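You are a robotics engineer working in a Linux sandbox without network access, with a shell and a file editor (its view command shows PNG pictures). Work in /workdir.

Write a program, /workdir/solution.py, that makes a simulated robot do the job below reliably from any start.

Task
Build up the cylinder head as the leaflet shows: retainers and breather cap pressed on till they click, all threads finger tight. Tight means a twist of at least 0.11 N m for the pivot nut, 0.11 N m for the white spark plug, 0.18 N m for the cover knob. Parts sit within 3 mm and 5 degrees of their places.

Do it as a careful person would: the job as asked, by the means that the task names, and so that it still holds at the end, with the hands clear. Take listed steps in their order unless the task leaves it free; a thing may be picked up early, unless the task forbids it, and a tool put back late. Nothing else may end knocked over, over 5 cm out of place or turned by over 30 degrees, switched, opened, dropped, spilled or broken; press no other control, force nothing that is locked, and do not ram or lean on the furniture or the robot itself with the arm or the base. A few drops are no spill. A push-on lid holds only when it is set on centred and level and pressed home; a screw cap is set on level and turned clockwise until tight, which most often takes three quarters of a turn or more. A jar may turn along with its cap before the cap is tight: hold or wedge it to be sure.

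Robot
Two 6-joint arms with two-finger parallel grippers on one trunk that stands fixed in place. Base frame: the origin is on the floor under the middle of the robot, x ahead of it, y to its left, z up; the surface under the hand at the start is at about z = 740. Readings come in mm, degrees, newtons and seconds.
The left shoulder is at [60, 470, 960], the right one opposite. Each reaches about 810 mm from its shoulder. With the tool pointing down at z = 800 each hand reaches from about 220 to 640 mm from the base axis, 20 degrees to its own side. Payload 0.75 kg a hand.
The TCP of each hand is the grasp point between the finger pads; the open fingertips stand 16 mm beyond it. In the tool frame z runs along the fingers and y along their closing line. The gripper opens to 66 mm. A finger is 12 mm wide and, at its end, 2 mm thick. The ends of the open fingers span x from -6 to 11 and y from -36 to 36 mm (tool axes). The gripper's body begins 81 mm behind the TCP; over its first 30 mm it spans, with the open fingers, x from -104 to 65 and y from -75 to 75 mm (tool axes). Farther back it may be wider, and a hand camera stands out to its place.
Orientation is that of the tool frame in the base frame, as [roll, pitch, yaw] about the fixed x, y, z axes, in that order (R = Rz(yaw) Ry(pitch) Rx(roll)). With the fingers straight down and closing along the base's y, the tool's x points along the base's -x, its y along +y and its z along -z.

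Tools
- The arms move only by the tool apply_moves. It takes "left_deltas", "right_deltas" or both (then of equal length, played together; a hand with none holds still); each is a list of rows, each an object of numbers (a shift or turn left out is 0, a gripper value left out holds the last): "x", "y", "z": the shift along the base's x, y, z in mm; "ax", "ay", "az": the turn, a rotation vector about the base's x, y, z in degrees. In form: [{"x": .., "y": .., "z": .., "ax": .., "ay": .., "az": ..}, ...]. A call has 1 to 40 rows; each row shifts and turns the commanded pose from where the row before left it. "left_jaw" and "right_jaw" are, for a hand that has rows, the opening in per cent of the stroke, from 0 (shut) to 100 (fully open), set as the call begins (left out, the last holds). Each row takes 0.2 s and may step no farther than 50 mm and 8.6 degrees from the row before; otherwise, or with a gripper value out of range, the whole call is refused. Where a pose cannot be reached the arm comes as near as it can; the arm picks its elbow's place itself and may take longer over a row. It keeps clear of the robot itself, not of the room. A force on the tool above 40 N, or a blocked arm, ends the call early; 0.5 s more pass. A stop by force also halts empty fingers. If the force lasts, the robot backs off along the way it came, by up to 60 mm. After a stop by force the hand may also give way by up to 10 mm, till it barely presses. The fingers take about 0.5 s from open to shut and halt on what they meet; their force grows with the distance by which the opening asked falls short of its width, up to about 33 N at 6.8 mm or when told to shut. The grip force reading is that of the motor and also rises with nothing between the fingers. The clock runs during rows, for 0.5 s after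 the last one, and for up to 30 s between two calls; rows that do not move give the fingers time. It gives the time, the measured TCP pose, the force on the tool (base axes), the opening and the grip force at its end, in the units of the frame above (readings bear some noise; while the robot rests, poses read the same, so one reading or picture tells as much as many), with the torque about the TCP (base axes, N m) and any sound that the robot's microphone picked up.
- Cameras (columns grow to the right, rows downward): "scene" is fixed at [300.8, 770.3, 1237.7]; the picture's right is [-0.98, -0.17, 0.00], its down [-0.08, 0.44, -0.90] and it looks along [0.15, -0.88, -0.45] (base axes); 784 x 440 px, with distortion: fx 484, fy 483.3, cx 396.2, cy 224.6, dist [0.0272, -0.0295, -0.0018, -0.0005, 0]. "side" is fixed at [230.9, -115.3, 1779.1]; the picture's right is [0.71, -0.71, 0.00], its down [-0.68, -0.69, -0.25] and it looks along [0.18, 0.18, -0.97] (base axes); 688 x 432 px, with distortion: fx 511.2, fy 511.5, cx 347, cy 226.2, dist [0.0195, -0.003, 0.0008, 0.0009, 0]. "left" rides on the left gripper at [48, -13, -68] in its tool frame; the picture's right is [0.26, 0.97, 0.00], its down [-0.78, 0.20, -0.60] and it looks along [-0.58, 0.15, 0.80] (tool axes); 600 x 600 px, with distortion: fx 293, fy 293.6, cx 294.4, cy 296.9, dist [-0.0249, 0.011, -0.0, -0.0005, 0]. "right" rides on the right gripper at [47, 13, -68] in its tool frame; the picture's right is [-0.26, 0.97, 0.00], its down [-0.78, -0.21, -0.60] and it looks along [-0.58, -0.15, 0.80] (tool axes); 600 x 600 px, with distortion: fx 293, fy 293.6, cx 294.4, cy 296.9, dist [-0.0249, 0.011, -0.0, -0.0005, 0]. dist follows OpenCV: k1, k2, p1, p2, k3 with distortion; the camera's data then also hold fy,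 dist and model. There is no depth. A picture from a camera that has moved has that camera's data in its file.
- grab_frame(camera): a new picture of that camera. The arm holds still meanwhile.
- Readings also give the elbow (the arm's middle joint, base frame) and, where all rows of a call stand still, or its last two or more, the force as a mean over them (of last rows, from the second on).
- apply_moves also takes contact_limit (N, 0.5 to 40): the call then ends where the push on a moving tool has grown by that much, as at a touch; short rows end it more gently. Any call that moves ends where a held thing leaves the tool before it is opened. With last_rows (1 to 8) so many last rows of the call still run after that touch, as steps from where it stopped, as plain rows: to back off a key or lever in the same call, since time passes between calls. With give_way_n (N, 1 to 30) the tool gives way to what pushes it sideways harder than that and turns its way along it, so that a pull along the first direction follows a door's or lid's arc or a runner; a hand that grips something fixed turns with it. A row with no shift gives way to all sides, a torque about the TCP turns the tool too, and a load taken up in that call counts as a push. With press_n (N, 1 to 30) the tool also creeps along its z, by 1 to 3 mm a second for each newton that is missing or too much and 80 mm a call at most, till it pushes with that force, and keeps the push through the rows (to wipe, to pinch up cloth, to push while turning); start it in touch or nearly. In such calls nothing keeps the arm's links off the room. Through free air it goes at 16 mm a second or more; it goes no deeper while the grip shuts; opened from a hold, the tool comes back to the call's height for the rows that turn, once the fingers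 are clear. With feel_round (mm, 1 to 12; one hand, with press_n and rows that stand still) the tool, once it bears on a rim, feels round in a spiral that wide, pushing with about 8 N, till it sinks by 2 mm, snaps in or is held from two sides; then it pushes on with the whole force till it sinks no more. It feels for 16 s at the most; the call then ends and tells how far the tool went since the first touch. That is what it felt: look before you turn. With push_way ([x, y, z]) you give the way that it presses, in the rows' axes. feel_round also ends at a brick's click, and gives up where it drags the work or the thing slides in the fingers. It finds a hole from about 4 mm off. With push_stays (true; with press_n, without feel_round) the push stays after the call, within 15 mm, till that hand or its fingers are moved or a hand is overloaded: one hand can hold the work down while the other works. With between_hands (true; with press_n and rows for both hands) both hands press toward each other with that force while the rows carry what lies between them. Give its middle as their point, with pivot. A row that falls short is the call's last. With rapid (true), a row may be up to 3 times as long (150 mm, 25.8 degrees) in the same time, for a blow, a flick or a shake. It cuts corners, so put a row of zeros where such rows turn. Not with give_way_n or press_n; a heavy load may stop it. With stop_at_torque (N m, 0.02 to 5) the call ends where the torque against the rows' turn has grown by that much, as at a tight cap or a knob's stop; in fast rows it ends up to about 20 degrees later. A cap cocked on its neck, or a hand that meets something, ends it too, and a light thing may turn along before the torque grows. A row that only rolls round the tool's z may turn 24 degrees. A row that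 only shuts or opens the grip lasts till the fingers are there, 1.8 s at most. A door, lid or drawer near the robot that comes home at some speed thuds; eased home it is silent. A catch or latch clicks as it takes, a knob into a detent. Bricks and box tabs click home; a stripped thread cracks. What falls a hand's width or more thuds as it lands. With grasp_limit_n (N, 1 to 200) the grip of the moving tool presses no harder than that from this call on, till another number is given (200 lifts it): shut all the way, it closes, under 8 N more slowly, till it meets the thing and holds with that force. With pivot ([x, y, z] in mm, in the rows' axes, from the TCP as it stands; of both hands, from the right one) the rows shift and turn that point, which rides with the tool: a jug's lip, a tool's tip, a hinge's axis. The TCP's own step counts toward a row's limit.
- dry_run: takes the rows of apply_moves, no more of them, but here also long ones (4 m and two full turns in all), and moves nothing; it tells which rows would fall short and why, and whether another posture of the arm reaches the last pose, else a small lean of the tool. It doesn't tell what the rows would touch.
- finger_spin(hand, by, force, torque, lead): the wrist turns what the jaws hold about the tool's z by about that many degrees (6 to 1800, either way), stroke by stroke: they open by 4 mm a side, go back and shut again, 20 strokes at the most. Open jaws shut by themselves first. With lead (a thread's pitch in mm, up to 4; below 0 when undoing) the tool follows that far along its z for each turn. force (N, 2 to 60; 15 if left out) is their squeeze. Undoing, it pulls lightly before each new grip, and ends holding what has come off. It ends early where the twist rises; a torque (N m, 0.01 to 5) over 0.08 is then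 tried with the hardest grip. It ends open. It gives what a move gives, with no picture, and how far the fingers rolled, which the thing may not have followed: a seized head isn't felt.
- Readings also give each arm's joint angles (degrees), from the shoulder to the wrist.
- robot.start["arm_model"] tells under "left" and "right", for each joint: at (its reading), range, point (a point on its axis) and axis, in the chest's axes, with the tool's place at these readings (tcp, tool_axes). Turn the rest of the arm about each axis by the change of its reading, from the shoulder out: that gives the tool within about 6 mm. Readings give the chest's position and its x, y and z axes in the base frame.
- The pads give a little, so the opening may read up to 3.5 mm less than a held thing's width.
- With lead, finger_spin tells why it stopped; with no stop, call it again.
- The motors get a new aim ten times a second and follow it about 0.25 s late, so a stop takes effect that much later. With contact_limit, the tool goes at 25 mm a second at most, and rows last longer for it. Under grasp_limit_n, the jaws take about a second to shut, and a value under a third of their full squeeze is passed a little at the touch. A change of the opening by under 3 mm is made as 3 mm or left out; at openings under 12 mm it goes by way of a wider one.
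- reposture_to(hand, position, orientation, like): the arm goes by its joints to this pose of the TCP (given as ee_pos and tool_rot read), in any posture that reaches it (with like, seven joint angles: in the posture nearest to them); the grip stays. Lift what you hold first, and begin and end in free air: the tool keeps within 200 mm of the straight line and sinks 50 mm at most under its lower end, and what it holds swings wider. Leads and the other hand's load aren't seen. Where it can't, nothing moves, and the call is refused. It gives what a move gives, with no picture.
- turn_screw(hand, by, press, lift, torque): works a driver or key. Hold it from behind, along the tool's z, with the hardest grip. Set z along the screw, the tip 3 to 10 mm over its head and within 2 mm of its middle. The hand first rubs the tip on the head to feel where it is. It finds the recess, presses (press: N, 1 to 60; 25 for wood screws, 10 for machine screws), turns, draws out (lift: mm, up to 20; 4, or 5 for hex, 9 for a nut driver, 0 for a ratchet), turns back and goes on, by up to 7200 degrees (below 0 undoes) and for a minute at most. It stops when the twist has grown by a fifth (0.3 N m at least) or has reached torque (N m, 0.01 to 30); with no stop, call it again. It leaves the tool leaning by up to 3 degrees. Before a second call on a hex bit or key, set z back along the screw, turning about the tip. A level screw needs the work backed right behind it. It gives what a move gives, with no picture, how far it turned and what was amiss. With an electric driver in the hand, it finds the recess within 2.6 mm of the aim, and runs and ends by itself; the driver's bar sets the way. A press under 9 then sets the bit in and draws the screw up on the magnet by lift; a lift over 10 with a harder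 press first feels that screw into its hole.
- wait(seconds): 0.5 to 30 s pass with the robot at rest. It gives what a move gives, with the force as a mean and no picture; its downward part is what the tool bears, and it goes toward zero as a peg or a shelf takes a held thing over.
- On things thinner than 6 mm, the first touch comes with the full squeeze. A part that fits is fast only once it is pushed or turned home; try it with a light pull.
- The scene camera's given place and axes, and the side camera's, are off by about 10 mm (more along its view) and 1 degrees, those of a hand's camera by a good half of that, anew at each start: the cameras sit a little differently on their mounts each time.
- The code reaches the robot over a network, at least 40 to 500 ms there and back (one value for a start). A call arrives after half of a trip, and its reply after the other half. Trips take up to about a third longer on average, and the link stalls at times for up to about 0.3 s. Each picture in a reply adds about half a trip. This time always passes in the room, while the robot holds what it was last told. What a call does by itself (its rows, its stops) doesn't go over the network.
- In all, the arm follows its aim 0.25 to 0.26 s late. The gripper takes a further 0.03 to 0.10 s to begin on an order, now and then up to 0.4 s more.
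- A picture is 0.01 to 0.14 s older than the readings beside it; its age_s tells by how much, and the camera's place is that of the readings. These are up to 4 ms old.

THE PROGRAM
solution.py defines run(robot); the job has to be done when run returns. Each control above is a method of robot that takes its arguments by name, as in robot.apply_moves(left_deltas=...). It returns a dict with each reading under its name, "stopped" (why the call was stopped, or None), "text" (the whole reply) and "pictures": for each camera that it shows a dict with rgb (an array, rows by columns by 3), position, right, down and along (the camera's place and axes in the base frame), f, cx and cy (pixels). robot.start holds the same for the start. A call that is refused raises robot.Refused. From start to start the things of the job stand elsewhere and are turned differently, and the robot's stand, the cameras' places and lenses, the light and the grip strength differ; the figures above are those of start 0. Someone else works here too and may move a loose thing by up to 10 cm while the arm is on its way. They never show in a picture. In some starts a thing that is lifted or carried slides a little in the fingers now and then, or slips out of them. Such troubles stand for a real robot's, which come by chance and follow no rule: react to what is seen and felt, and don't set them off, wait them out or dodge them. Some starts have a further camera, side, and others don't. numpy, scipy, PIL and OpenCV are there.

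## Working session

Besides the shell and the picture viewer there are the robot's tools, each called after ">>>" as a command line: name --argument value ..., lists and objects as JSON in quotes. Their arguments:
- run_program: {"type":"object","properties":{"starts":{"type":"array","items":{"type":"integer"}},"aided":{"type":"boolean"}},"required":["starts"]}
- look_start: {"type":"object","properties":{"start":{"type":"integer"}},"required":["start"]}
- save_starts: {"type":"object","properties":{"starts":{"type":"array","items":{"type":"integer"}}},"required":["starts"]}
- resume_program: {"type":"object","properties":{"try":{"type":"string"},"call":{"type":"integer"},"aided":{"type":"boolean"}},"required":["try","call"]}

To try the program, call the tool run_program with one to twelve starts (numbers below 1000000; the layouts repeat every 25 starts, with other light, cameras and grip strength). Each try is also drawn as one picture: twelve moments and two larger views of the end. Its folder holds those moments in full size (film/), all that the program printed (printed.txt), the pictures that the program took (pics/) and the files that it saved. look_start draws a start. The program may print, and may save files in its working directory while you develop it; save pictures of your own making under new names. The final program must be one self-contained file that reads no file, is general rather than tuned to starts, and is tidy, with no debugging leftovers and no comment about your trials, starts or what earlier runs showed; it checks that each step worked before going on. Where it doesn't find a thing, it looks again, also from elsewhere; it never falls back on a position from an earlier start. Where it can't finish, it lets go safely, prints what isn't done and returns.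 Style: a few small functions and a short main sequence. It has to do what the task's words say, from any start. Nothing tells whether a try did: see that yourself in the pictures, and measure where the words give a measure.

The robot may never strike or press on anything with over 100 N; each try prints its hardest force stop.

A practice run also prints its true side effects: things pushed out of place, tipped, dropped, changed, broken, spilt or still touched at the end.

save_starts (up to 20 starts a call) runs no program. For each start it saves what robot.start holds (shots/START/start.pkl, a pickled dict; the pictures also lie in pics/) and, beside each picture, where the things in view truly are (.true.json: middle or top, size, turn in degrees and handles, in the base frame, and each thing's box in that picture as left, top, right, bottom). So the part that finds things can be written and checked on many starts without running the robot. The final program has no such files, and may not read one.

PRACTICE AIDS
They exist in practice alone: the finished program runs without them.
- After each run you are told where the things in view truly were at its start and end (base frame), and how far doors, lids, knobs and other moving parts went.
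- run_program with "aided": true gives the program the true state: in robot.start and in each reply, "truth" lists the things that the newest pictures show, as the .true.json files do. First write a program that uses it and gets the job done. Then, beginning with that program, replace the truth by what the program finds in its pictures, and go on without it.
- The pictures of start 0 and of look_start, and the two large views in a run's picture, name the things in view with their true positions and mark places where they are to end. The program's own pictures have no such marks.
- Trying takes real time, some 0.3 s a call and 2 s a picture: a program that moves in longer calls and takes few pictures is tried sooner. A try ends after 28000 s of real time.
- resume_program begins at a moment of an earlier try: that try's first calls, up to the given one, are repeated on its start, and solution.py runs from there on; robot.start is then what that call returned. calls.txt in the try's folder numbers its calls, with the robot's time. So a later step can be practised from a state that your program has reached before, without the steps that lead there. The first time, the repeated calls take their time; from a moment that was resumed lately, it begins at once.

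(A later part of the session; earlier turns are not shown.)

```bash
cd /workdir; cat src/find.py
```

```text
from parts import *

# ---------------------------------------------------------------- finding things

BOARD_COLOUR = np.float32([0.5, 0.72, 0.637])
SHEET = pose((0, 0, -BOARD_THICK), np.c_[-Y, (0.5, 0, 0.866), (-0.866, 0, 0.5)])
SHEET_REDS = np.vstack([ring(9, 0, (-36, 66), 8), ring(8, 0, (83, 147), 8), ring(16, 0, (121, 55), 12)])
SHEET_EDGES = Shape([prism(plate((420, 300), 0, -2, (0, 152)), 0)], [plate((69, 67), 0, 0, (121, 48))], step=4)
STAND = np.vstack([apply(SHEET, SHEET_EDGES.corners), plate((1, 440), 0, -BOARD_THICK, (190, 0))])


def depth_map(picture, solids):
    """For each pixel its ray, and how deep in the picture that meets one of the solids."""
    height, width = picture.rgb.shape[:2]
    grid = np.float32(np.mgrid[1.5:width:4, 1.5:height:4].T)
    matrix = np.vstack([np.c_[np.diag(picture.focal), picture.centre], Z])
    flat = cv2.undistortPoints(grid.reshape(-1, 1, 2), matrix, picture.dist)[:, 0]
    rays = np.c_[flat, np.ones(len(flat))] @ picture.pose[:3, :3].T
    depth = np.min([entry(solid, picture.pose[:3, 3], rays) for solid in solids] + [np.full(len(rays), 3000)], 0)
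    return (cv2.resize(np.float32(a).reshape(*grid.shape[:2], -1), (width, height)) for a in (rays, depth))


def ground(picture, rays):
    """Masks of the pixels that should show bare board and bare table."""
    eye = picture.pose[:3, 3]
    reach = [(eye[2] - z) / np.maximum(-rays[..., 2], 1e-3) for z in (0, -BOARD_THICK)]
    top, low = ((np.abs(eye[:2] + rays[..., :2] * t[..., None] - BOARD_MIDDLE) - np.divide(BOARD_SIZE, 2)).max(2) for t in reach)
    free = cv2.erode(np.uint8(picture.depth > reach[0] - 1), np.ones((3, 3))) > 0
    return free & (top < -1), free & (top > 1) & (low > 1) & (low < 170) & (eye[0] + rays[..., 0] * reach[1] > -215)


def log_colour(picture, board):
    """Colour in logarithms, balanced on the board's green."""
    rgb = cv2.GaussianBlur(np.float32(picture.rgb), (0, 0), 1) + 4
    green = rgb[..., 1] > 1.2 * rgb[..., 0]
    green &= board if (green & board).sum() > 500 else green
    return np.log(rgb * BOARD_COLOUR / (np.median(rgb[green], 0) if green.any() else 150 * BOARD_COLOUR))


def study(picture, solids):
    """Note, for each pixel, how far off the known things are and how much it looks like each of the parts' colours."""
    rays, picture.depth = depth_map(picture, solids + moved(picture.blind, picture.pose))
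    board, table = ground(picture, rays)
    colour = log_colour(picture, board)
    red, blue = colour[..., 0] - colour[..., 1], colour[..., 2] - colour[..., 1]
    odd = colour - board[..., None] * np.log(BOARD_COLOUR)
    off_hue = np.hypot(odd[..., 0] - odd[..., 1], odd[..., 2] - odd[..., 1])
    bare, light = board | table, 0
    for blur, spread in ((75, 1.0), (37, 0.3), (25, 0.15)):
        weight = np.float32(bare * np.exp(-(off_hue / 0.12) ** 2 - ((odd[..., 1] - light) / spread) ** 2))
        total, count = (cv2.blur(cv2.blur(a, (blur, blur)), (blur, blur)) for a in (weight * odd[..., 1], weight))
        light = (total + 0.01 * light) / (count + 0.01)
    shade = colour[..., 1] - light
    maps = [cv2.dilate((blue - 0.2) / 0.1, np.ones((3, 3))), np.minimum((-blue - 0.3) / 0.12, (0.6 - red) / 0.1),
            (red - 0.5) / 0.2, bare * np.minimum((-shade - 0.65) / 0.25, (0.28 - np.abs(red - 0.03)) / 0.08),
            bare * np.minimum((shade - np.where(board, -0.2, 0.03)) / 0.1, (0.22 - np.hypot(red, blue)) / 0.08),
            bare * np.maximum(np.maximum(off_hue / 0.12, np.abs(odd[..., 1] - light) / 0.17) - 1, -0.6)]
    picture.tints = np.clip(maps, -1, 1).astype(np.float32)
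    picture.tints[:WHITE, picture.rgb.min(2) > 235] = 0


def hide(picture, solids):
    """Take what these solids cover out of a studied picture."""
    _, depth = depth_map(picture, solids)
    covered = cv2.dilate(np.uint8(depth < picture.depth), np.ones((3, 3))) > 0
    picture.depth = np.minimum(picture.depth, depth)
    picture.tints[:, covered] = np.minimum(picture.tints[:, covered], 0)


def spot(picture, points):
    """Pixels of points in the camera's frame, their rows and columns, and whether nothing known hides them."""
    uv = picture.pixels(points)
    u, v = (np.clip(np.rint(uv[..., k]).astype(int), 0, picture.rgb.shape[1 - k] - 1) for k in (0, 1))
    inside = (np.abs(uv[..., 0] - u) < 1) & (np.abs(uv[..., 1] - v) < 1) & (points[..., 2] > 15)
    return uv, v, u, inside & (points[..., 2] < picture.depth[v, u] + 4)


def find_leaflet(pictures):
    """The pose of the leaflet's foot, from its red drawings; None where they don't show."""
    frames = np.array([pose((x, y, 0), turn(yaw * Z)) for x in range(140, 271, 10) for y in range(-200, 201, 10) for yaw in range(-18, 19, 3)])
    score = 0
    for picture in pictures:
        _, v, u, seen = spot(picture, apply_each(inv(picture.pose) @ frames @ SHEET, SHEET_REDS))
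        score = score + (seen * picture.tints[RED, v, u]).mean(1)

    def place(x):
        return frames[score.argmax()] @ nudge((8 * x[0], 8 * x[1], 0, 0, 0, 3 * x[2]))

    x, _, _ = fit([(p, SHEET_EDGES) for p in pictures], lambda x: [inv(p.pose) @ place(x) @ SHEET for p in pictures], np.zeros(3), (14, 8, 4))
    return place(x) if score.max() > 0.4 else None


def resting(kind, places, turns):
    """Poses with the part's middle over each place, set down on what is there, and by how much each would rock."""
    frames = np.tile(np.eye(4), (len(places), 1, 1))
    frames[:, :3, :3] = turns
    frames[:, :3, 3] = np.c_[places, np.zeros(len(places))] - turns @ kind.middle
    points = apply_each(frames, kind.hull)
    gap = points[..., 2] - floor_height(points)
    frames[:, 2, 3] -= gap.min(1)
    gap -= gap.min(1, keepdims=True)
    lever = points[..., :2] - apply_each(frames, kind.middle + [kind.weight * Z])[..., :2]
    rock = np.max([np.where(lever @ way[:2] > -1, gap, 99).min(1) for way in ring(1, 0, sides=6)], 0)
    return frames, rock


def likeness(picture, kind, frames, blur):
    """For each pose the evidence in a picture, from -1 to 1, and how much of the part would show."""
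    views, skin, rows = inv(picture.pose) @ frames, kind.sketch.skin, kind.sketch.rows
    eyes = inv(views)[:, :3, 3]

    def facing(points, normals):
        return eyes @ normals.T - (points * normals).sum(1)

    def mean(values, weights):
        return np.bincount(n, values * weights, len(frames)) / (np.bincount(n, weights, len(frames)) + 1e-9)

    area = facing(skin[:, :3], skin[:, 3:6])
    n, k = np.nonzero(area > 0)
    _, v, u, seen = spot(picture, apply_each(views, skin[:, :3])[n, k])
    colour, shown = (mean(seen * a, area[n, k]) for a in (picture.tints[kind.tints[skin[k, 6].astype(int)], v, u], 1))
    f1, f2 = (facing(rows[:, :3], rows[:, i:i + 3]) > 0 for i in (6, 9))
    n, k = np.nonzero((f1 != f2) | (f1 & (rows[:, 12] != Shape.SMOOTH)))
    points, ways = np.einsum("nij,nkj->kni", views[n, :3, :3], rows[k, :6].reshape(-1, 2, 3))
    uv, _, _, seen = spot(picture, points + views[n, :3, 3])
    miss = picture.misfit(uv, picture.pixels(points + ways + views[n, :3, 3]) - uv)
    scale = 1.5 + blur * picture.focal[0] / views[n, 2, 3].clip(30)
    return (colour + mean(seen * (1 - 2 * np.minimum(miss / scale, 1)), rows[k, 13])) / 2, shown


def evidence(pictures, kind, frames, blur):
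    """Mean likeness over the pictures, in which the nearer count more."""
    total, weight = 0, 0.15
    for picture in pictures:
        near = 150 / np.maximum(norm(frames[:, :3, 3] - picture.pose[:3, 3], axis=1), 120)
        like, shown = likeness(picture, kind, frames, blur)
        total, weight = total + near * like, weight + near * shown
    return total / weight


def sightings(pictures, kind, middle, reach):
    """Places round a middle where, seen from above, the colours lie as the part's would; best first."""
    grid = np.dstack(np.meshgrid(*[np.arange(m - r, m + r + 1, 2.0) for m, r in zip(middle, reach)], indexing="ij"))
    points = np.dstack([grid, floor_height(grid) + min(kind.breadth / 2.5, 30)])
    total, count = 0, 0.4
    for picture in pictures:
        _, v, u, seen = spot(picture, apply(inv(picture.pose), points))
        total, count = total + seen * picture.tints[:, v, u], count + seen
    votes, skin, half, score = np.float32(total / count), kind.shape.skin, int(kind.size / 4) + 1, -1
    for yaw in range(0, 360, 15):
        cells = np.rint((skin[:, :3] - kind.middle) @ (turn(yaw * Z) @ kind.rests[0])[:2].T / 2).astype(int) + half
        stamps = np.zeros((len(votes), 2 * half + 1, 2 * half + 1), np.float32)
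        stamps[kind.tints[skin[:, 6].astype(int)], cells[:, 0], cells[:, 1]] = 1
        score = np.maximum(score, sum(cv2.filter2D(votes[k], -1, stamps[k] / stamps.sum(), borderType=cv2.BORDER_CONSTANT) for k in set(kind.tints)))
    peaks = (score >= cv2.dilate(score, np.ones((9, 9)))) & (score > 0.03)
    found = []
    for place in grid[peaks][np.argsort(-score[peaks])]:
        if all(norm(place - other) > kind.size / 6 + 10 for other in found):
            found.append(place)
    return found


def best_views(pictures, point, count=3):
    def worth(picture):
        points = apply(inv(picture.pose), point + ring(12, 3, sides=8))
        return spot(picture, points)[3].mean() / norm(points[0])

    return [picture for picture in sorted(pictures, key=worth, reverse=True)[:count] if worth(picture) > 0]


def climb(pictures, kind, places, turns, blurs, keep):
    """Random hill climbing from each of these poses, of which fewer go on at each stage."""
    rng = np.random.default_rng(0)
    for blur, count in zip(blurs, keep):
        tries = max(5, 200 // len(places))
        kin = np.repeat(np.arange(len(places)), tries)
        shake = blur * rng.normal(size=(len(kin), 5)) * rng.choice((0, 0.3, 1), (len(kin), 5))
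        shake[::tries] = 0
        places, turns = places[kin] + 0.7 * shake[:, :2], Rotation.from_rotvec(shake[:, 2:] * 3 / kind.size) * turns[kin]
        frames, rock = resting(kind, places, turns.as_matrix())
        usual = np.abs(frames[:, 2, 2] - kind.rests[0][2, 2]) < 0.4
        score = evidence(pictures, kind, frames, blur) - np.minimum(rock / (25 + 10 * blur), 0.12) + 0.04 * usual
        best = score.reshape(-1, tries).argmax(1) + np.arange(0, len(kin), tries)
        best = best[np.argsort(-score[best])[:count]]
        places, turns = places[best], turns[best]
    return score[best[0]], frames[best[0]]


def match(pictures, kind, place):
    """The evidence for the part lying about there, and its likeliest pose."""
    pictures = best_views(pictures, np.r_[place, floor_height(place) + 5])
    leans = (0, 0.35, -0.35) if np.ptp(floor_height(place + ring(kind.size / 2, 0)[:, :2])) else (0,)
    turns = Rotation.from_matrix([turn(yaw * Z) @ turn(np.degrees(lean) * np.cross(Z, rest @ kind.long) + 0) @ rest
                                  for rest in kind.rests for lean in leans for yaw in range(0, 360, 20)])
    places = np.tile(place, (len(turns), 1))
    score, frame = climb(pictures, kind, places, turns, np.geomspace(2 + kind.size / 25, 1, 6), (40, 24, 12, 6, 3, 1))
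    return compare(pictures, kind, frame) if score > -0.1 else (score, frame)


def compare(pictures, kind, frame):
    """The likeliest of a pose and those that look much like it: end for end, or rolled over."""
    if kind in (COVER, GASKET):
        changes = [turn(yaw * Z) for yaw in range(0, 360, 90)]
    else:
        rolls = range(0, 360, 90) if kind.turns < 3 else range(0, 360 // kind.turns, 20)
        changes = [turn(flip * Y) @ turn(roll * kind.long) for flip in (0, 180) for roll in rolls]
    places = np.tile(apply(frame, kind.middle)[:2], (len(changes), 1))
    return climb(pictures, kind, places, Rotation.from_matrix(frame[:3, :3] @ changes), (2.5, 2, 1.4, 1, 0.6), (6, 4, 3, 2, 1))


def refit(kind, frame, pictures, spread, axes=None, wide=False):
    """A pose near `frame` fitted to the pictures' edges, and the share of them that were found."""
    axes = pose(apply(frame, kind.middle)) if axes is None else axes
    views, x = [(picture, kind.shape) for picture in pictures], np.zeros(6)

    def at(x):
        return axes @ nudge(x * spread) @ inv(axes) @ frame

    def place(x):
        return [inv(picture.pose) @ at(x) for picture in pictures]

    if wide:
        x = search(views, place, x, np.geomspace(25, 3, 9))
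    x, _, share = fit(views, place, x, (8, 5, 3, 2))
    return at(x), share


def polish(kind, frame, pictures):
    """Fit a resting part closely; one that stands on flat ground is set dead level."""
    middle, axis = apply(frame, kind.middle), frame[:3, 2]
    up = Z * np.sign(axis[2])
    level = angle(axis, up) < 14 and (kind is GASKET or not np.ptp(floor_height(apply(frame, kind.hull))))
    if level:
        frame = about(middle, unit(np.cross(axis, up)) * angle(axis, up)) @ frame
        frame = resting(kind, middle[None, :2], frame[None, :3, :3])[0][0]
    frame, share = refit(kind, frame, pictures, (2, 2, 0.5, 0.05, 0.05, 8) if level else (2, 2, 1, 4, 4, 5))
    if kind.turns > 6 and not level:
        frame = frame @ pose(rotation=turn(bearing(frame[2, :2]) * Z))
    return frame, share


def overlap(a, b):
    """Whether two (kind, pose) take up the same room."""
    return any((depth_outside(moved(k1.shape.solids, f1), apply(f2, k2.sketch.skin[:, :3])) < 2).mean() > 0.25
               for (k1, f1), (k2, f2) in ((a, b), (b, a)))


def allot(leads, wanted):
    """Of the (evidence, kind, pose) leads those that fit together best, at most as many of each kind as are wanted."""
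    if not leads:
        return []
    rows = [[lead[1] is kind for lead in leads] for kind in wanted]
    clashes = [np.isin(np.arange(len(leads)), pair) for pair in itertools.combinations(range(len(leads)), 2)
               if overlap(leads[pair[0]][1:], leads[pair[1]][1:])]
    limits = LinearConstraint(np.array(rows + clashes, float), 0, [*wanted.values()] + [1] * len(clashes))
    worth = [score * kind.size ** 0.25 for score, kind, _ in leads]
    chosen = milp(-np.array(worth), constraints=limits, integrality=1, bounds=(0, 1)).x > 0.5
    return sorted(itertools.compress(leads, chosen), key=lambda lead: -lead[0])


class Scene:
    """What stands where, as far as it is known."""

    GROUPS = [COVER], [GASKET], [SPRING, NUT, CAP], [KNOB, PLUG, ROCKER, RETAINER, ROD]

    def __init__(self, deck):
        self.fixtures, self.parts, self.refuted = fixtures(), parts_list(), []
        self.furniture = [faces(corners) for corners in (TABLE, TUB, deck)]
        self.leaflet = faces(STAND * (1, 1.6, 1) + 170 * X)

    def obstacles(self, *but):
        solids = [*self.fixtures.solids, *self.furniture, self.leaflet]
        return solids + [solid for part in self.parts if part not in but for solid in part.solids()]

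    def study(self, pictures, *but):
        """Prepare pictures for finding these parts in them."""
        for picture in pictures:
            study(picture, [*self.fixtures.solids, *self.furniture, self.leaflet])
            hide(picture, [solid for part in self.parts if part not in but for solid in part.solids()])

    def place_leaflet(self, pictures):
        for picture in pictures:
            study(picture, self.fixtures.solids + self.furniture)
        found = find_leaflet(pictures)
        if found is not None:
            self.leaflet = faces(apply(found, STAND))

    def locate(self, parts, pictures, middle=(20, 0), reach=(240, 450)):
        """Look for these parts in the pictures; one that isn't there is left without a pose."""
        for part in parts:
            part.pose = None
        self.study(pictures)
        for group in self.GROUPS:
            wanted = {kind: count for kind in group if (count := sum(part.kind is kind for part in parts))}
            leads = [(score, kind, frame) for kind in wanted for place in sightings(pictures, kind, middle, reach)[:4 + wanted[kind]]
                     for score, frame in [match(pictures, kind, place)] if score > 0.02 and not self.is_refuted(kind, frame)]
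            for score, kind, frame in allot(leads, wanted):
                part = next(part for part in parts if part.kind is kind and part.pose is None)
                part.pose, _ = polish(kind, frame, best_views(pictures, apply(frame, kind.middle)))
                part.score = score  # dev
                for picture in pictures:
                    hide(picture, part.solids())

    def is_refuted(self, kind, frame):
        return any(other is kind and norm(apply(frame, kind.middle) - place) < 12 for other, place in self.refuted)
```

```bash
cd /workdir; cat src/arm.py src/plan.py; cat solution.py; cat dev/rec.py
```

```text
from kin import *

# ---------------------------------------------------------------- moving and looking

SLACK = np.array([0.22, 0.6, 0.42, 0.08, 0.05, 0.17])
STIFFNESS = np.array([43, 265, 227, 10, 37, 10])
JOG = np.array([0, 0, 0, 0, 0, 3])  # a brief roll makes the arm take up the smallest of steps
PAD = np.array([3.5, 0, 10])


class Setback(Exception):
    """A step went otherwise than planned."""


def sag(q):
    return np.array([0, -norm(forward(q)[:2, 3]) / 445, -0.6 * np.sin(np.radians(q[1] + q[2])), 0, 0, 0])


def box_points(low, high, step):
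    axes = [np.linspace(a, b, max(2, round((b - a) / step) + 1)) for a, b in zip(low, high)]
    return np.array(list(itertools.product(*axes)))


BODY = np.vstack([box_points((-30, -75, -111), (30, 75, -81), 25), box_points((-106, -25, -130), (-30, 25, -81), 25),
                  box_points((30, -35, -100), (68, 35, -62), 25), box_points((-35, -35, -230), (35, 35, -130), 35)])


def hand_points(gap):
    """Points all over the gripper, in the tool's frame."""
    rings = [finger[4:] for length in (0, 0.15, 0.3, 0.5, 0.75, 1, 1.4, 1.9) for finger in fingers(gap, length)]
    return np.vstack([BODY, *rings, *[(r + np.roll(r, 1, 0)) / 2 for r in rings]])


class Arm:
    def __init__(self, robot, side, work, scene):
        self.robot, self.side, self.scene, start = robot, side, scene, robot.start
        self.shoulder = np.round(np.add(start["chest position"], start["arm_model"][side]["point"][1]))
        self.q, self.held = np.array([0, 0, 90, 0, 90, 0]), None
        self.read(start)
        self.aim, self.bias, self.command = self.q, np.zeros(6), None
        mount = inv(pose(self.shoulder) @ forward(self.q)) @ Picture(start["pictures"][side]).pose
        self.cal = Calibration(pose(-self.shoulder) @ work, mount)

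    def read(self, reply):
        roll, pitch, yaw = reply[self.side + "_tool_rot"]
        tool = pose(reply[self.side + "_ee_pos"] - self.shoulder, turn(yaw * Z) @ turn(pitch * Y) @ turn(roll * X))
        told = np.array(reply[self.side + "_joint angles"])[[0, 1, 3, 4, 5, 6]]
        told = told * ((-1, 1, 1, -1, 1, -1) if self.side == "left" else 1)
        q = inverse(tool, told)
        self.q = told if q is None or np.abs(q - told).max() > 0.5 else q
        self.gap, self.reply = reply[self.side + "_finger_gap"], reply

    @property
    def tool(self):
        return self.cal.tool(self.q)

    def joints(self, tool, near=None):
        """The readings at which the tool truly has this pose; None if it can't."""
        q = inverse(inv(self.cal.base()) @ tool, np.zeros(6) if near is None else near)
        if q is None:
            return None
        q = q - self.cal.offset()
        return q if ((LIMITS[:, 0] < q) & (q < LIMITS[:, 1])).all() else None

    def call(self, name, **arguments):
        self.read(getattr(self.robot, name)(**arguments))
        return self.reply

    def anchor(self):
        """Moves are relative to a commanded pose that no reading shows; this sets it to a known one."""
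        self.aim, self.command = self.q, forward(self.q + sag(self.q))
        turns = Rotation.from_matrix(self.command[:3, :3]).as_euler("xyz", degrees=True)
        self.call("reposture_to", hand=self.side, position=list(self.command[:3, 3] + self.shoulder),
                  orientation=list(turns), like=self.reply[self.side + "_joint angles"])

    def move(self, path, pace=1.0, rest=1, jaw=None, push=np.zeros(6), learn=0.4, jog=True, **options):
        """Run through joint targets, leading each joint by its friction's slack, and at last by `push`.

        The share `learn` of what the joints then fall short is put down to sag and not to a touch.
        """
        here, aims, step = self.q, [self.aim], np.zeros(6)
        for n, q in enumerate(path):
            q = q + push * (n == len(path) - 1)
            step, first = np.sign(q - here) * (np.abs(q - here) > 0.04), aims[-1]
            last = q + step * SLACK
            way = inv(forward(first)) @ forward(last)
            count = int(max(norm(way[:3, 3]) / 36, np.abs(last - first).sum() / 14, norm(turn_vector(way)) / 6.5) / pace) + 1
            aims += [first + (last - first) * (k + 1) / count for k in range(count)]
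            here = q
        if jog and path and np.abs(aims[-1] - aims[-2]).max() < 2 and not push.any():
            aims.insert(-1, aims[-1] + JOG)
        poses = [self.command] + [forward(q + sag(q) + self.bias) for q in aims[1:]]
        steps = [np.r_[(b - a)[:3, 3], turn_vector(b @ inv(a))] for a, b in zip(poses, poses[1:])]
        rows = [dict(zip(("x", "y", "z", "ax", "ay", "az"), map(float, row))) for row in steps] + [{}] * rest
        if jaw is not None:
            options[self.side + "_jaw"] = float(np.clip(100 * jaw / STROKE, 0, 100))
        for k in range(0, len(rows), 40):
            if self.call("apply_moves", **{self.side + "_deltas": rows[k:k + 40]}, **options)["stopped"]:
                self.aim, self.command = self.q - sag(self.q), forward(self.q)
                return False
        self.aim, self.command = aims[-1], poses[-1]
        if path and not push.any():
            self.bias = np.clip(self.bias + learn * np.clip(here - self.q, -1, 1), -1, 1)
        return True

    def lean_on(self, force, point):
        """How far each joint must be aimed beyond its place for a point of the tool to push with this force."""
        here = apply(self.tool, point)
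        levers = [(apply(self.cal.tool(self.q + np.degrees(1e-3) * e), point) - here) for e in np.eye(6)]
        return np.degrees(np.array(levers) @ force / STIFFNESS)

    def steer(self, goal, point=PAD, leeway=1.0):
        """Joint targets that bring a point of the tool to its place, sparing the large, sticky joints."""
        def miss(q):
            tool = self.cal.tool(q)
            return np.r_[apply(tool, point) - apply(goal, point), turn_vector(tool @ inv(goal))] / (0.2, 0.2, leeway / 2, 0.6, 0.6, 0.6)

        exact, options = self.line(goal, goal, self.q)[-1], []
        rate = np.transpose([(miss(exact + 0.1 * e) - miss(exact)) * 10 for e in np.eye(6)])
        for large in itertools.product((False, True), repeat=3):
            free = np.r_[large, True, True, True]
            q = np.where(free, exact, self.q)
            q[free] -= np.linalg.solve(rate[:, free].T @ rate[:, free] + np.eye(free.sum()) / 4, rate[:, free].T @ rate @ (q - exact))
            options.append((norm(rate @ (q - exact)) ** 2 + free @ (5, 2, 8, 0, 0, 0), q))
        return min(options, key=lambda option: option[0])[1]

    def line(self, start, goal, near):
        """Joint targets along the straight way between two poses."""
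        shift, spin = (goal - start)[:3, 3], turn_vector(goal @ inv(start))
        count, path = int(max(norm(shift) / 20, norm(spin) / 6)) + 1, []
        for t in np.arange(1, count + 1) / count:
            near = self.joints(pose(start[:3, 3] + t * shift, turn(t * spin) @ start[:3, :3]), near)
            if near is None:
                raise Setback("a pose is out of reach")
            path.append(near)
        return path

    def glide(self, goal, **options):
        return self.move(self.line(self.tool, goal, self.q), **options)

    def settle(self, goal, point=PAD, within=(0.6, 1.0), tries=5):
        """Small corrections till a point of the tool is that near, sideways and in height, to where it should be."""
        for _ in range(tries):
            miss = apply(goal, point) - apply(self.tool, point)
            if norm(miss[:2]) < within[0] and abs(miss[2]) < within[1]:
                return True
            self.move([self.steer(goal, point, within[1])])
        return False

    def rise(self, height, **options):
        """Straight up, making sure that the hand does get there."""
        goal = pose(height * Z) @ self.tool
        for _ in range(4):
            self.glide(goal, learn=0, **options)
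            if (goal - self.tool)[2, 3] < 7:
                return
        raise Setback("the hand does not come free")

    def grip(self, gap, **options):
        self.move([], rest=5 if options else 3, jaw=gap, **options)

    def points(self, gap=None):
        points = hand_points(self.gap if gap is None else gap)
        return points if self.held is None else np.vstack([points, apply(self.hold, self.held.kind.shape.corners)])

    def raised(self, q, rise):
        """Joints with the wrist that much higher, and drawn in where the reach ends."""
        wrist = forward(q)[:3, 3] - HAND * forward(q)[:3, 2] + rise * Z
        out = norm(wrist[:2])
        wrist[:2] *= min(out - 0.25 * rise, np.sqrt(max(590 ** 2 - wrist[2] ** 2, 0))) / out
        high = inverse(pose(wrist + HAND * forward(q)[:3, 2], forward(q)[:3, :3]), q)
        return np.r_[high[:3], q[3], np.clip(q[4] + (q - high)[1:3].sum() * (abs(q[3]) < 45), *LIMITS[4]), q[5]]

    def travel(self, goal, jaw=None):
        """Go to joint angles by the lowest way that keeps clear of the room."""
        points, solids = self.points(max(self.gap, jaw or 0)), self.scene.obstacles(self.held)

        def room(q):
            return depth_outside(solids, apply(self.cal.tool(q), points)).min()

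        if room(self.q) < 6:
            self.rise(45)
        need = max(1, min(20, room(self.q) - 4, room(goal) - 4))
        rises = sorted(itertools.product((0, 40, 80, 130, 190, 260), repeat=2), key=sum)
        for up, down in rises:
            path = [self.raised(self.q, up)] * (up > 0) + [self.raised(goal, down)] * (down > 0) + [goal]
            legs = zip([self.q] + path, path)
            if all(room(a + t * (b - a)) > need for a, b in legs for t in np.linspace(0, 1, int(np.abs(b - a).max() / 2) + 2)):
                if self.move(path, jaw=jaw, rest=2, learn=0.2):
                    return
                raise Setback("the arm was stopped on its way: " + self.reply["stopped"])
        raise Setback("no free way")

    def snap(self):
        picture = Picture(self.robot.grab_frame(camera=self.side)["pictures"][self.side])
        q = inverse(pose(-self.shoulder) @ picture.pose @ inv(self.cal.mount), self.q)
        if q is not None and np.abs(q - self.q).max() < 2:
            self.q = q
        self.cal.travel(self.q)
        return picture

    def look(self, fit_fingers=False):
        """A picture whose pose, in the work frame, is fitted to the fixtures in it."""
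        picture, cal = self.snap(), self.cal
        if fit_fingers:
            picture.finger_share = cal.learn(picture, finger_outline(self.gap), lambda s: inv(cal.seat(s)), 0.82)
        picture.fingers = moved([faces(f) for f in fingers(self.gap, 2.2, 0.5)], inv(cal.seat()))
        picture.blind = list(picture.fingers)
        if self.held is not None:
            picture.blind += moved(self.held.kind.shape.solids, inv(cal.seat()) @ self.hold)
        picture.share = cal.learn(picture, self.scene.fixtures, lambda s: inv(cal.tool(self.q, s) @ cal.seat(s)))
        picture.pose, picture.blind = self.tool @ cal.seat(), picture.fingers
        return picture
from parts import *

# ---------------------------------------------------------------- choosing grips

OPENING = 12


def grip_frame(middle, heading, lean):
    """The tool's pose in a part's frame; with a positive lean the camera hangs lower."""
    return pose(middle, turn(heading * Z) @ turn(-lean * Y) @ DOWN) @ pose(-PAD)


def spun(frame, count):
    return [frame @ pose(rotation=turn(360 * k / count * Z)) for k in range(count)]


def lifted(frame, height):
    return pose(height * Z) @ frame


def strain(arm, tool):
    """How awkward a pose is for the arm."""
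    q = arm.joints(tool)
    if q is None or arm.joints(lifted(tool, 40), q) is None or (abs(q[4]) < 14 and abs(q[3]) > 12):
        return np.inf
    return (max(0, 48 - q[2]) / 14) ** 2 + (q[3] / 70) ** 2 + (q[5] / 130) ** 4 + (angle(tool[:3, 2], -Z) / 22) ** 2


def cramp(tool, gap, solids):
    """How near the hand comes to things on its way down to this pose."""
    points = apply(tool, hand_points(gap))
    room = np.min([depth_outside(solids, points + height * Z) for height in (0, 8, 20, 40)], 0)
    body, finger = room[:len(BODY)].min(), room[len(BODY):].min()
    side = depth_outside(solids, points + 5 * Z).min()
    return np.inf if body < 4 or finger < 0.3 else 8 / body + 6 / max(side, 0.1)


def nearby(solids, point, reach=260):
    return [solid for solid in solids if depth_outside([solid], point[None])[0] < reach]


def best_pose(arm, tools, gap, solids, extra=lambda tool: 0):
    """The cost and number of the best of these poses."""
    costs = [strain(arm, tool) + extra(tool) for tool in tools]
    best = np.inf, None
    for k in np.argsort(costs):
        if costs[k] >= best[0]:
            break
        best = min(best, (costs[k] + cramp(tools[k], gap, solids), k), key=lambda found: found[0])
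    return best


def vantage(arm, point, distance, leans=(0, 12, 24, 36), headings=range(-180, 180, 20)):
    """The cost and the joint angles of a good view of a point, past the fingers."""
    spot = apply(arm.cal.seat(), distance * unit((0, -0.36, 1)))
    tools = [grip_frame(point, heading, lean) @ pose(PAD - spot) for heading in headings for lean in leans]
    cost, k = best_pose(arm, tools, STROKE, arm.scene.obstacles(), lambda tool: tool[0, 0] + 1)
    return cost, arm.joints(tools[k]) if cost < np.inf else None
import sys; sys.path.insert(0,'/workdir/dev')
from phys import *
def run(robot):
    out=[]
    try:
        setup(robot);A=W.arms
        for p in W.scene.parts: p.pose=None
        for s,sg in(('left',1),('right',-1)):
            if s=='left': park(A['right'])
            else: park(A['left'])
            arm=A[s]
            for x,y in((-90,90),(-90,300),(110,300),(110,90)):
                c,q=vantage(arm,(x,y*sg,0),270)
                if q is None: say('no vantage',s,x,y);continue
                arm.travel(q);p=look(arm,True);say(s,x,y,round(c,1),q,f'{p.share:.2f} {p.finger_share:.2f}',np.array(arm.cal.debug),arm.cal.state[:16])
                out.append(dict(call=len([e for e in W.robot.log if e['name']!='note']),side=s,pose=p.pose,blind=p.blind,share=p.share,truth=truth(),H=W.H))
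    finally: W.robot.save();pickle.dump(out,open('survey.pkl','wb'))
import pickle,time
class Rec:
    """Wraps the robot and logs every call."""
    def __init__(s,robot): s._r=robot;s.start=robot.start;s.Refused=robot.Refused;s.log=[];s.truth=robot.start.get('truth')
    def __getattr__(s,name):
        f=getattr(s._r,name)
        def call(**k):
            t=time.time();r=f(**k)
            s.log.append(dict(name=name,args=k,real=time.time()-t,reply={a:b for a,b in r.items() if a!='pictures'}));return r
        return call
    def note(s,**k): s.log.append(dict(name='note',**k))
    def save(s): pickle.dump(s.log,open('log.pkl','wb'))
```

```bash
cd /workdir; cat dev/phys.py; cat tools/surv.py tools/f2.py tools/fall.sh tools/f3.py tools/f6.py tools/over.py
```

```text
import sys,pickle,time; sys.path[:0]=['/workdir/src','/workdir/dev']
from plan import *
from rec import Rec
np.set_printoptions(suppress=True,linewidth=200,precision=1)
LOG=None
def say(*a):
    global LOG
    if LOG is None: LOG=open('log.txt','w')
    print(len([e for e in W.robot.log if e['name']!='note'])+W.first,*a,file=LOG,flush=True)
NAMES={'valve spring':SPRING,'spring retainer':RETAINER,'push rod':ROD,'rocker arm':ROCKER,'pivot nut':NUT,'white spark plug':PLUG,'cork gasket':GASKET,'rocker cover':COVER,'cover knob':KNOB,'breather cap':CAP}
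class W: first=0
def truth():
    for e in W.robot.log[::-1]:
        if e['name']=='grab_frame': return things(e['reply']['truth'])
    return things(W.robot.start['truth'])
def things(t): return t['things'] if isinstance(t,dict) else t
def true_pose(t):
    k=NAMES[t['name']];R=turn((t['yaw']+90)*Z);return pose(np.array(t['centre'])-W.H-R@k.middle,R)
def told(kind,at):
    c=[t for t in truth() if NAMES.get(t['name']) is kind]
    if not c: return None
    t=min(c,key=lambda t:norm(t['centre']-W.H-at));return f"{t['name']} {true_pose(t)[:3,3]} yaw {(t['yaw']+270)%360-180} tilt {t['tilt']}"
def show(p): return f"{p[:3,3]} z{np.degrees(p[:2,2])} yaw {bearing(p[:,0]):.0f}"
def setup(robot):
    W.robot=robot=Rec(robot);T=truth();W.H=np.r_[[t for t in T if 'head' in t['name']][0]['centre'][:2],750]
    W.scene=scene=Scene();work=find_board([Picture(p) for p in robot.start['pictures'].values()])
    W.arms={s:Arm(robot,s,work,scene) for s in('left','right')};W.work=work
    for t in T:
        if t['name'] in NAMES:
            free=[p for p in scene.parts if p.kind is NAMES[t['name']] and p.pose is None]
            if free: free[0].pose=true_pose(t);free[0].tilt=t['tilt']
    for a in W.arms.values():
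        a.anchor();p=a.look(True);say('look',a.side,p.finger_share,p.share)
def save(tag):
    n=len([e for e in W.robot.log if e['name']!='note'])+W.first
    for a in W.arms.values(): a.robot=None;a.reply=None
    pickle.dump((n,W.H,W.work,[(p.pose,p.done) for p in W.scene.parts],{s:{k:v for k,v in a.__dict__.items() if k not in('scene','held')}|{'held':a.held and W.scene.parts.index(a.held)} for s,a in W.arms.items()}),open(f'state_{tag}.pkl','wb'))
    for a in W.arms.values(): a.robot=W.robot
    W.robot.save();say('saved',tag)
def restore(robot,path):
    W.robot=Rec(robot);W.first,W.H,W.work,parts,arms=pickle.load(open(path,'rb'));W.scene=Scene();W.arms={};W.robot.note(first=W.first)
    for p,(a,b) in zip(W.scene.parts,parts): p.pose,p.done=a,b
    for s,d in arms.items():
        a=W.arms[s]=Arm.__new__(Arm);a.__dict__.update(d);a.bias=d.get('bias',np.zeros(6));a.robot,a.scene=W.robot,W.scene;a.held=None if d['held'] is None else W.scene.parts[d['held']]
    r=W.robot.wait(seconds=.5)
    for a in W.arms.values(): a.read(r)
def look(arm,fingers=False,**k):
    p=arm.look(fingers);W.robot.note(pose=p.pose,seat=arm.cal.seat(),tool=arm.tool,gap=arm.gap,share=p.share,hold=arm.hold if arm.held else None,held=arm.held and arm.held.kind.name,side=arm.side,**k);return p
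def refit(part,pictures,spread=(2,2,.5,1,1,5)):
    mid=apply(part.pose,part.kind.middle)
    def at(x): x=x*spread;return pose(x[:3])@about(mid,x[3:])@part.pose
    x,_,share=fit([(p,part.kind.shape) for p in pictures],lambda x:[inv(p.pose)@at(x) for p in pictures],np.zeros(6),(7,4,2,2))
    return at(x),share
def inhand(arm,picture,spread=(1.5,.4,1,1.5,3,3)):
    def at(x): x=x*spread;return pose(x[:3])@about(PAD,x[3:])@arm.hold
    x,_,share=fit([(picture,arm.held.kind.shape)],lambda x:[inv(arm.cal.seat())@at(x)],np.zeros(6),(9,5,3,2))
    return at(x),share,x*spread
def choose(part,arms,leans=(0,12,24,34,-12,-24),goal=None):
    k=part.kind;out=[];goal=part.goal if goal is None else goal
    s1=nearby(W.scene.obstacles(part),part.pose[:3,3]);s2=nearby(W.scene.obstacles(part),goal[:3,3])
    for arm in arms:
        for (m,h,w),lean in itertools.product(k.grips,leans):
            G=grip_frame(np.add(m,Z*abs(lean)/20),h,lean);A=[f@G for f in spun(part.pose,k.turns)];B=[f@G for f in spun(goal,24 if k.turns>2 else k.turns)]
            a,i=best_pose(arm,A,w+OPENING,s1)
            if i is None or a==np.inf: continue
            b,j=best_pose(arm,B,w+4,s2)
            if b<np.inf: out.append((a+b,arm,G,w,A[i]@inv(G),B[j]@inv(G),lean))
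    return min(out,key=lambda o:o[0]) if out else None
def state(arm):
    r,s=arm.reply,arm.side
    return f"pad {apply(arm.tool,PAD)} F {r[s+'_force']} T {r[s+'_wrist_torque']} gap {arm.gap} {r['stopped'] or ''} "+' | '.join(l for l in r['text'].split('\n') if not l.startswith(('left','right','time_s','chest','truth','stops so')))[:400]
def servo(arm,goal,point=PAD,tol=(.6,1.2),n=5):
    o=[]
    for k in range(n):
        p=look(arm,tag='servo');m=apply(goal,point)-apply(arm.tool,point);o.append(str(m))
        if norm(m[:2])<tol[0] and abs(m[2])<tol[1]: break
        arm.move([arm.steer(goal,point,tol[1])]);o.append('>'+str(apply(goal,point)-apply(arm.tool,point)))
    say('  servo',f'{p.share:.2f}',*o);return p
def pick(arm,part,G,w,start):
    part.pose=start
    arm.travel(arm.joints(lifted(start@G,40)),jaw=66);p=look(arm,True,tag='pre');f,sh=refit(part,[p]);say(' pre',f'{p.share:.2f} {p.finger_share:.2f} fit {show(f)} {sh:.2f} |',told(part.kind,start[:3,3]))
    arm.glide(lifted(start@G,12),jaw=min(66,w+OPENING));p2=look(arm,tag='near');f,sh=refit(part,[p,p2]);say(' near',f'{p2.share:.2f} fit {show(f)} {sh:.2f}')
    arm.move([arm.steer(lifted(start@G,1))]);servo(arm,start@G,tol=(1,.8))
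    arm.grip(0);arm.hold=inv(arm.tool)@start;arm.hold[1,3]=inv(G)[1,3];arm.held=part
    arm.rise(42 if part.kind is ROD else 25);p=look(arm,tag='held');h,sh,x=inhand(arm,p);say(' held',f'gap {arm.gap} {p.share:.2f} inhand {x} {sh:.2f} pred {show(arm.tool@arm.hold)} |',told(part.kind,start[:3,3]+30*Z))
def hover(arm,goal,height,use=True):
    part=arm.held;W.last=999
    def aim(h): return pose(np.r_[goal[:2,3],h],goal[:3,:3])@inv(arm.hold)
    arm.travel(arm.joints(aim(height+20)))
    p=look(arm,tag='hover');hh,sh,x=inhand(arm,p);say(' hover',f'{p.share:.2f} inhand {x} {sh:.2f} pred {show(arm.tool@arm.hold)} fit {show(arm.tool@hh)} |',told(part.kind,goal[:3,3]))
    if use: arm.hold=hh
    arm.glide(aim(height+6));p=servo(arm,aim(height),arm.hold[:3,3],(.6,2));say(' over',f'pred {show(arm.tool@arm.hold)} |',told(part.kind,goal[:3,3]))
    return aim
def down(arm,aim,h,force=0,**k):
    now=arm.tool@arm.hold;tip=arm.hold[:3,3];goal=pose((aim(h)@arm.hold)[:3,3]-now[:3,3])@arm.tool
    path=[arm.steer(goal,tip,2)] if now[2,3]-h<12 else arm.line(arm.tool,goal,arm.q)
    if now[2,3]>getattr(W,'last',999)+6: raise Setback('blocked')
    W.last=h
    arm.move(path,pace=.3,push=arm.lean_on(-force*Z,tip),learn=0,**k);s=state(arm);look(arm,tag='down');say(' down to',h,force,show(arm.tool@arm.hold),s,'|',told(arm.held.kind,aim(h)[:3,3]))
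def release(arm,more=6,up=45):
    part=arm.held;part.pose=arm.tool@arm.hold
    if (np.abs(arm.aim-arm.q)-SLACK).max()>.3: arm.move([arm.q],learn=0)
    arm.grip(arm.gap+more);arm.held=None;say(' open',state(arm));arm.rise(up);look(arm,tag='after');say(' after',apply(arm.tool,PAD),told(part.kind,part.pose[:3,3]))
TIP=np.array([3.5,0,15])
def poke(arm,part,at,gap,forces):
    TIP=np.array([3.5-4.9*np.clip(arm.tool[2,0]*15,-1,1),0,15])
    tool=pose(at-apply(arm.tool,TIP))@arm.tool;arm.grip(gap);servo(arm,lifted(tool,4),TIP,(.7,2));arm.move([arm.steer(tool,TIP)],push=arm.lean_on(-2*Z,TIP));q=arm.q
    for f in forces:
        arm.move([q],pace=.3,push=arm.lean_on(-f*Z,TIP));say(' poke',f,state(arm))
        if arm.reply.get('heard'): break
    arm.move([arm.q]);say(' relax',state(arm));arm.rise(40);look(arm,tag='after');say(' after',apply(arm.tool,PAD),told(part.kind,at))
def park(arm):
    s=1 if arm.side=='left' else -1;arm.travel(np.array([-s*10.,-25,125,0,70,0]))
def spin(arm,**k):
    r=arm.call('finger_spin',hand=arm.side,**k);arm.aim=arm.q-sag(arm.q);say(' spin',k,state(arm));look(arm,tag='spun');say('   ',told(arm.held.kind,apply(arm.tool,PAD)))

def arc(arm,tool,axis,a,b,dz=0):
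    n=int(abs(b-a)/6)+1;path=[];q=arm.q
    for t in np.arange(1,n+1)/n:
        q=arm.joints(lifted(about(axis,(a+(b-a)*t)*Z)@tool,dz*t),q)
        if q is None: raise Setback('arc')
        path.append(q)
    return path
import sys; sys.path[:0]=['/workdir/tools','/workdir/dev']
from replay import *
from find import *
NAMES={'valve spring':SPRING,'spring retainer':RETAINER,'push rod':ROD,'rocker arm':ROCKER,'pivot nut':NUT,'white spark plug':PLUG,'cork gasket':GASKET,'rocker cover':COVER,'cover knob':KNOB,'breather cap':CAP}
RUNS={int(d.split('start')[1])%25:d for d in sorted(glob.glob('/workdir/runs/02[01]_*'))}
def things(t): return t['things'] if isinstance(t,dict) else t
def survey(L):
    d=RUNS[L];S=pickle.load(open(d+'/survey.pkl','rb'))
    fs=[f for f in sorted(glob.glob(d+'/pics/*.png'),key=lambda f:int(f.split('/')[-1].split('_')[0])) if '/000_' not in f][-len(S):]
    P=[];T={}
    for f,e in zip(fs,S):
        p=load(f);p.pose=e['pose'];p.blind=e['blind'];p.share=e['share'];p.f=f;p.side=e['side'];P.append(p)
        for t in things(e['truth']):
            c=np.array(t['centre'])-e['H']
            T[t['name'],tuple(np.round(c/3))]=dict(t,c=c)
    out=[]
    for t in T.values():
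        if not any(o['name']==t['name'] and norm(o['c']-t['c'])<6 for o in out): out.append(t)
    return P,out
if __name__=='__main__':
    for L in sorted(RUNS):
        P,T=survey(L);print(L,len(P),[round(p.share,2) for p in P],len([t for t in T if t['name'] in NAMES]))
def start_truth(L):
    out={}
    for f in glob.glob(f'/workdir/shots/{L}/pics/*.true.json'):
        for t in things(json.load(open(f))): out[t['name'],tuple(np.round(t['centre']))]=t
    H=np.r_[[t for t in out.values() if 'head' in t['name']][0]['centre'][:2],750]
    return [dict(t,c=np.array(t['centre'])-H) for t in out.values()],H
import sys; sys.path[:0]=['/workdir/tools']
from surv import *
INV={v:k for k,v in NAMES.items()}
out={}
for L in map(int,sys.argv[2:]):
    t0=time.time();P,T=survey(L);S=Scene(prism(plate((500,1300),0,-50,(-520,0)),90));S.place_leaflet(P);S.locate([p for p in S.parts if p.home is None],P);o=[];F=[]
    for part in S.parts:
        kind,f=part.kind,part.pose
        if kind is ROD: continue
        w=INV[kind].split()[-1][:4]
        if f is None: o.append(w+' NONE');continue
        c=apply(f,kind.middle);t=min((t for t in T if t['name'] in NAMES),key=lambda t:norm(t['c']-c));ok=t['name']==INV[kind] and norm(t['c']-c)<25
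        a=angle(f[:3,2],Z);da=min(abs(a-t['tilt']),abs(180-a-t['tilt']) if kind.reversible else 999)
        bad=norm(t['c']-c)>3 or da>10
        if kind.turns==1 and t['tilt']<30: dy=(bearing(f[:,0])-t['yaw']-90+180)%360-180;bad|=abs(dy)>8
        if bad or not ok or part.score<.15: o.append(f"{w} {part.score:.2f}"+((f"?{norm(t['c']-c):.1f}/{a:.0f}:{t['tilt']}"+(f"/y{dy:.0f}" if kind.turns==1 and t['tilt']<30 else '') if bad else '') if ok else f"XX({t['name'].split()[-1][:4]})" if norm(t['c']-c)<40 else f"XX({c[0]:.0f},{c[1]:.0f})"))
        F.append((kind.name,f,part.score,ok and not bad,t))
    out[L]=F,S.leaflet;print(L,' | '.join(o),f'{time.time()-t0:.0f}s',flush=True)
pickle.dump(out,open(f'/workdir/v/found{sys.argv[1]}.pkl','wb'))
export OMP_NUM_THREADS=1 OPENBLAS_NUM_THREADS=1; cd /workdir; (python3 tools/f2.py A 0 1 2 3 4 5 6 7 8 9 10 11 > v/fa.txt 2>&1 &  python3 tools/f2.py B 13 15 16 17 18 19 20 21 22 23 24 > v/fb.txt 2>&1; wait); cat v/fa.txt v/fb.txt | sed 's/leaf \[[^]]*\]//'
import sys; sys.path[:0]=['/workdir/tools']
from surv import *
KINDS={k.name:k for k in NAMES.values()}
FOUND={**pickle.load(open('/workdir/v/foundA.pkl','rb')),**pickle.load(open('/workdir/v/foundB.pkl','rb'))}
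def crop(p,c,r,size=300,shape=None,f=None):
    c=apply(inv(p.pose),c);uv=p.pixels(c);s=size/2/(r*293/c[2])
    M=np.array([[-s,0,size/2+uv[0]*s],[0,-s,size/2+uv[1]*s]]);im=cv2.warpAffine(p.rgb[:,:,::-1].copy(),M,(size,size),flags=cv2.INTER_CUBIC);im=np.uint8(255*(im/255.)**.7)
    if shape:
        for u,v in p.outline(shape,inv(p.pose)@f)[1]@M[:,:2].T+M[:,2]: cv2.circle(im,(int(u*16),int(v*16)),10,(255,0,255) if shape is not COVER.shape else (255,255,0),-1,cv2.LINE_AA,4)
    return im
def nearest(P,c):
    return sorted((p for p in P if p.shows(apply(inv(p.pose),c+ring(25,0,sides=8))).all()),key=lambda p:norm(p.pose[:3,3]-c))
if __name__=='__main__':
    ims=[]
    for a in sys.argv[1:]:
        L,n=a.split(':');L=int(L);P,T=survey(L);name,f,sc,ok,t=[e for e in FOUND[L][0] if n in e[0]][0];k=KINDS[name];c=apply(f,k.middle);N=nearest(P,c)
        f,sh=refit(k,f,N[:3])
        for p in N[:2]: ims.append(crop(p,c,k.size*.6,380,k.shape,f));cv2.putText(ims[-1],f'{a} {sh:.2f}',(3,14),0,.5,(0,255,255))
    ims+=[ims[0]*0]*(-len(ims)%4);cv2.imwrite('/workdir/v/b.png',np.vstack([np.hstack(ims[k:k+4]) for k in range(0,len(ims),4)]))
import sys; sys.path[:0]=['/workdir/tools']
from f3 import *
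ims=[]
for a in sys.argv[1:]:
    L,n=a.split(':');L=int(L);P,T=survey(L);C=[e for e in FOUND[L][0] if n in e[0]];C.sort(key=lambda e:e[3])
    if n=='gask': k,f=GASKET,pose((-75,-165,8))
    else: name,f,sc,ok,t=C[0];k=KINDS[name]
    c=apply(f,k.middle);S=Scene(prism(plate((500,1300),0,-50,(-520,0)),90));S.leaflet=FOUND[L][1];S.study(P,*S.parts);N=best_views(P,c)
    for p in N[:2]:
        ims.append(crop(p,c,k.size*.7,220,k.shape,f));cv2.putText(ims[-1],a,(3,14),0,.5,(0,255,255))
        m=p.tints;v=np.zeros((600,600,3));v[m[STEEL]==0]=40;v[m[STEEL]>0]=(0,120,0)
        for j,col in((BLUE,(0,0,255)),(YELLOW,(255,255,0)),(RED,(255,0,0)),(BLACK,(255,0,255)),(WHITE,(255,255,255))): w=np.clip(m[j],0,1)[...,None];v=v*(1-w)+w*np.array(col)
        r=p.rgb;p.rgb=np.uint8(v);ims.append(crop(p,c,k.size*.7,220));p.rgb=r
    ims+=[ims[0]*0]*(-len(ims)%4)
ims+=[ims[0]*0]*(-len(ims)%8);cv2.imwrite('/workdir/v/b.png',np.vstack([np.hstack(ims[k:k+8]) for k in range(0,len(ims),8)]))
"""over.py run out crop scale cols calls...: pictures with the model drawn (crop round the pads)"""
import sys; sys.path[:0]=['/workdir/tools','/workdir/dev']
from replay import *
from parts import *
KINDS={k.name:k for k in(SPRING,RETAINER,ROD,ROCKER,NUT,PLUG,GASKET,COVER,KNOB,CAP)}
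def entries(run):
    L=pickle.load(open(f'{run}/log.pkl','rb'));fs=[f for f in sorted(glob.glob(run+'/pics/*.png'),key=lambda f:int(f.split('/')[-1].split('_')[0])) if '/000_' not in f]
    first=L[0].get('first',64 if '010' in run else 0)
    G=[k for k,e in enumerate(L) if e['name']=='grab_frame'];fs=fs[len(fs)-len(G):];out={}
    for f,k in zip(fs,G):
        n=L[k+1] if k+1<len(L) and L[k+1]['name']=='note' else {}
        out[first+sum(e['name']!='note' for e in L[:k+1])]=dict(n,f=f,truth=L[k]['reply'].get('truth'))
    return out
if __name__=='__main__':
    run,out,crop,sc,cols=sys.argv[1:6];crop,sc,cols=int(crop),float(sc),int(cols);E=entries(run);ims=[]
    for a in sys.argv[6:]:
        e=E[int(a.rstrip('n'))];p=load(e['f']);p.blind=moved([faces(f) for f in fingers(e['gap'],2.2,.5)],inv(e['seat']))
        im=cv2.resize((255*(p.rgb[:,:,::-1]/255.)**.65).astype(np.uint8),None,fx=sc,fy=sc,interpolation=cv2.INTER_CUBIC)
        if a[-1]!='n':
            draw(p,FIX,inv(e['pose']),im,sc,(0,255,0))
            if e['held']: draw(p,KINDS[e['held']].shape,inv(e['seat'])@e['hold'],im,sc)
        c=p.pixels(apply(inv(e['seat']),(e['hold'][:3,3]+PAD)/2 if e['held'] else PAD+5*Z));u,v=np.clip(c-crop/2,0,600-crop)
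        im=im[int(v*sc):int(v*sc)+int(crop*sc),int(u*sc):int(u*sc)+int(crop*sc)][::-1,::-1].copy();cv2.putText(im,a,(4,14),0,.5,(0,255,255));ims.append(im)
    ims+=[ims[0]*0]*(-len(ims)%cols);cv2.imwrite(out,np.vstack([np.hstack(ims[k:k+cols]) for k in range(0,len(ims),cols)]))
```

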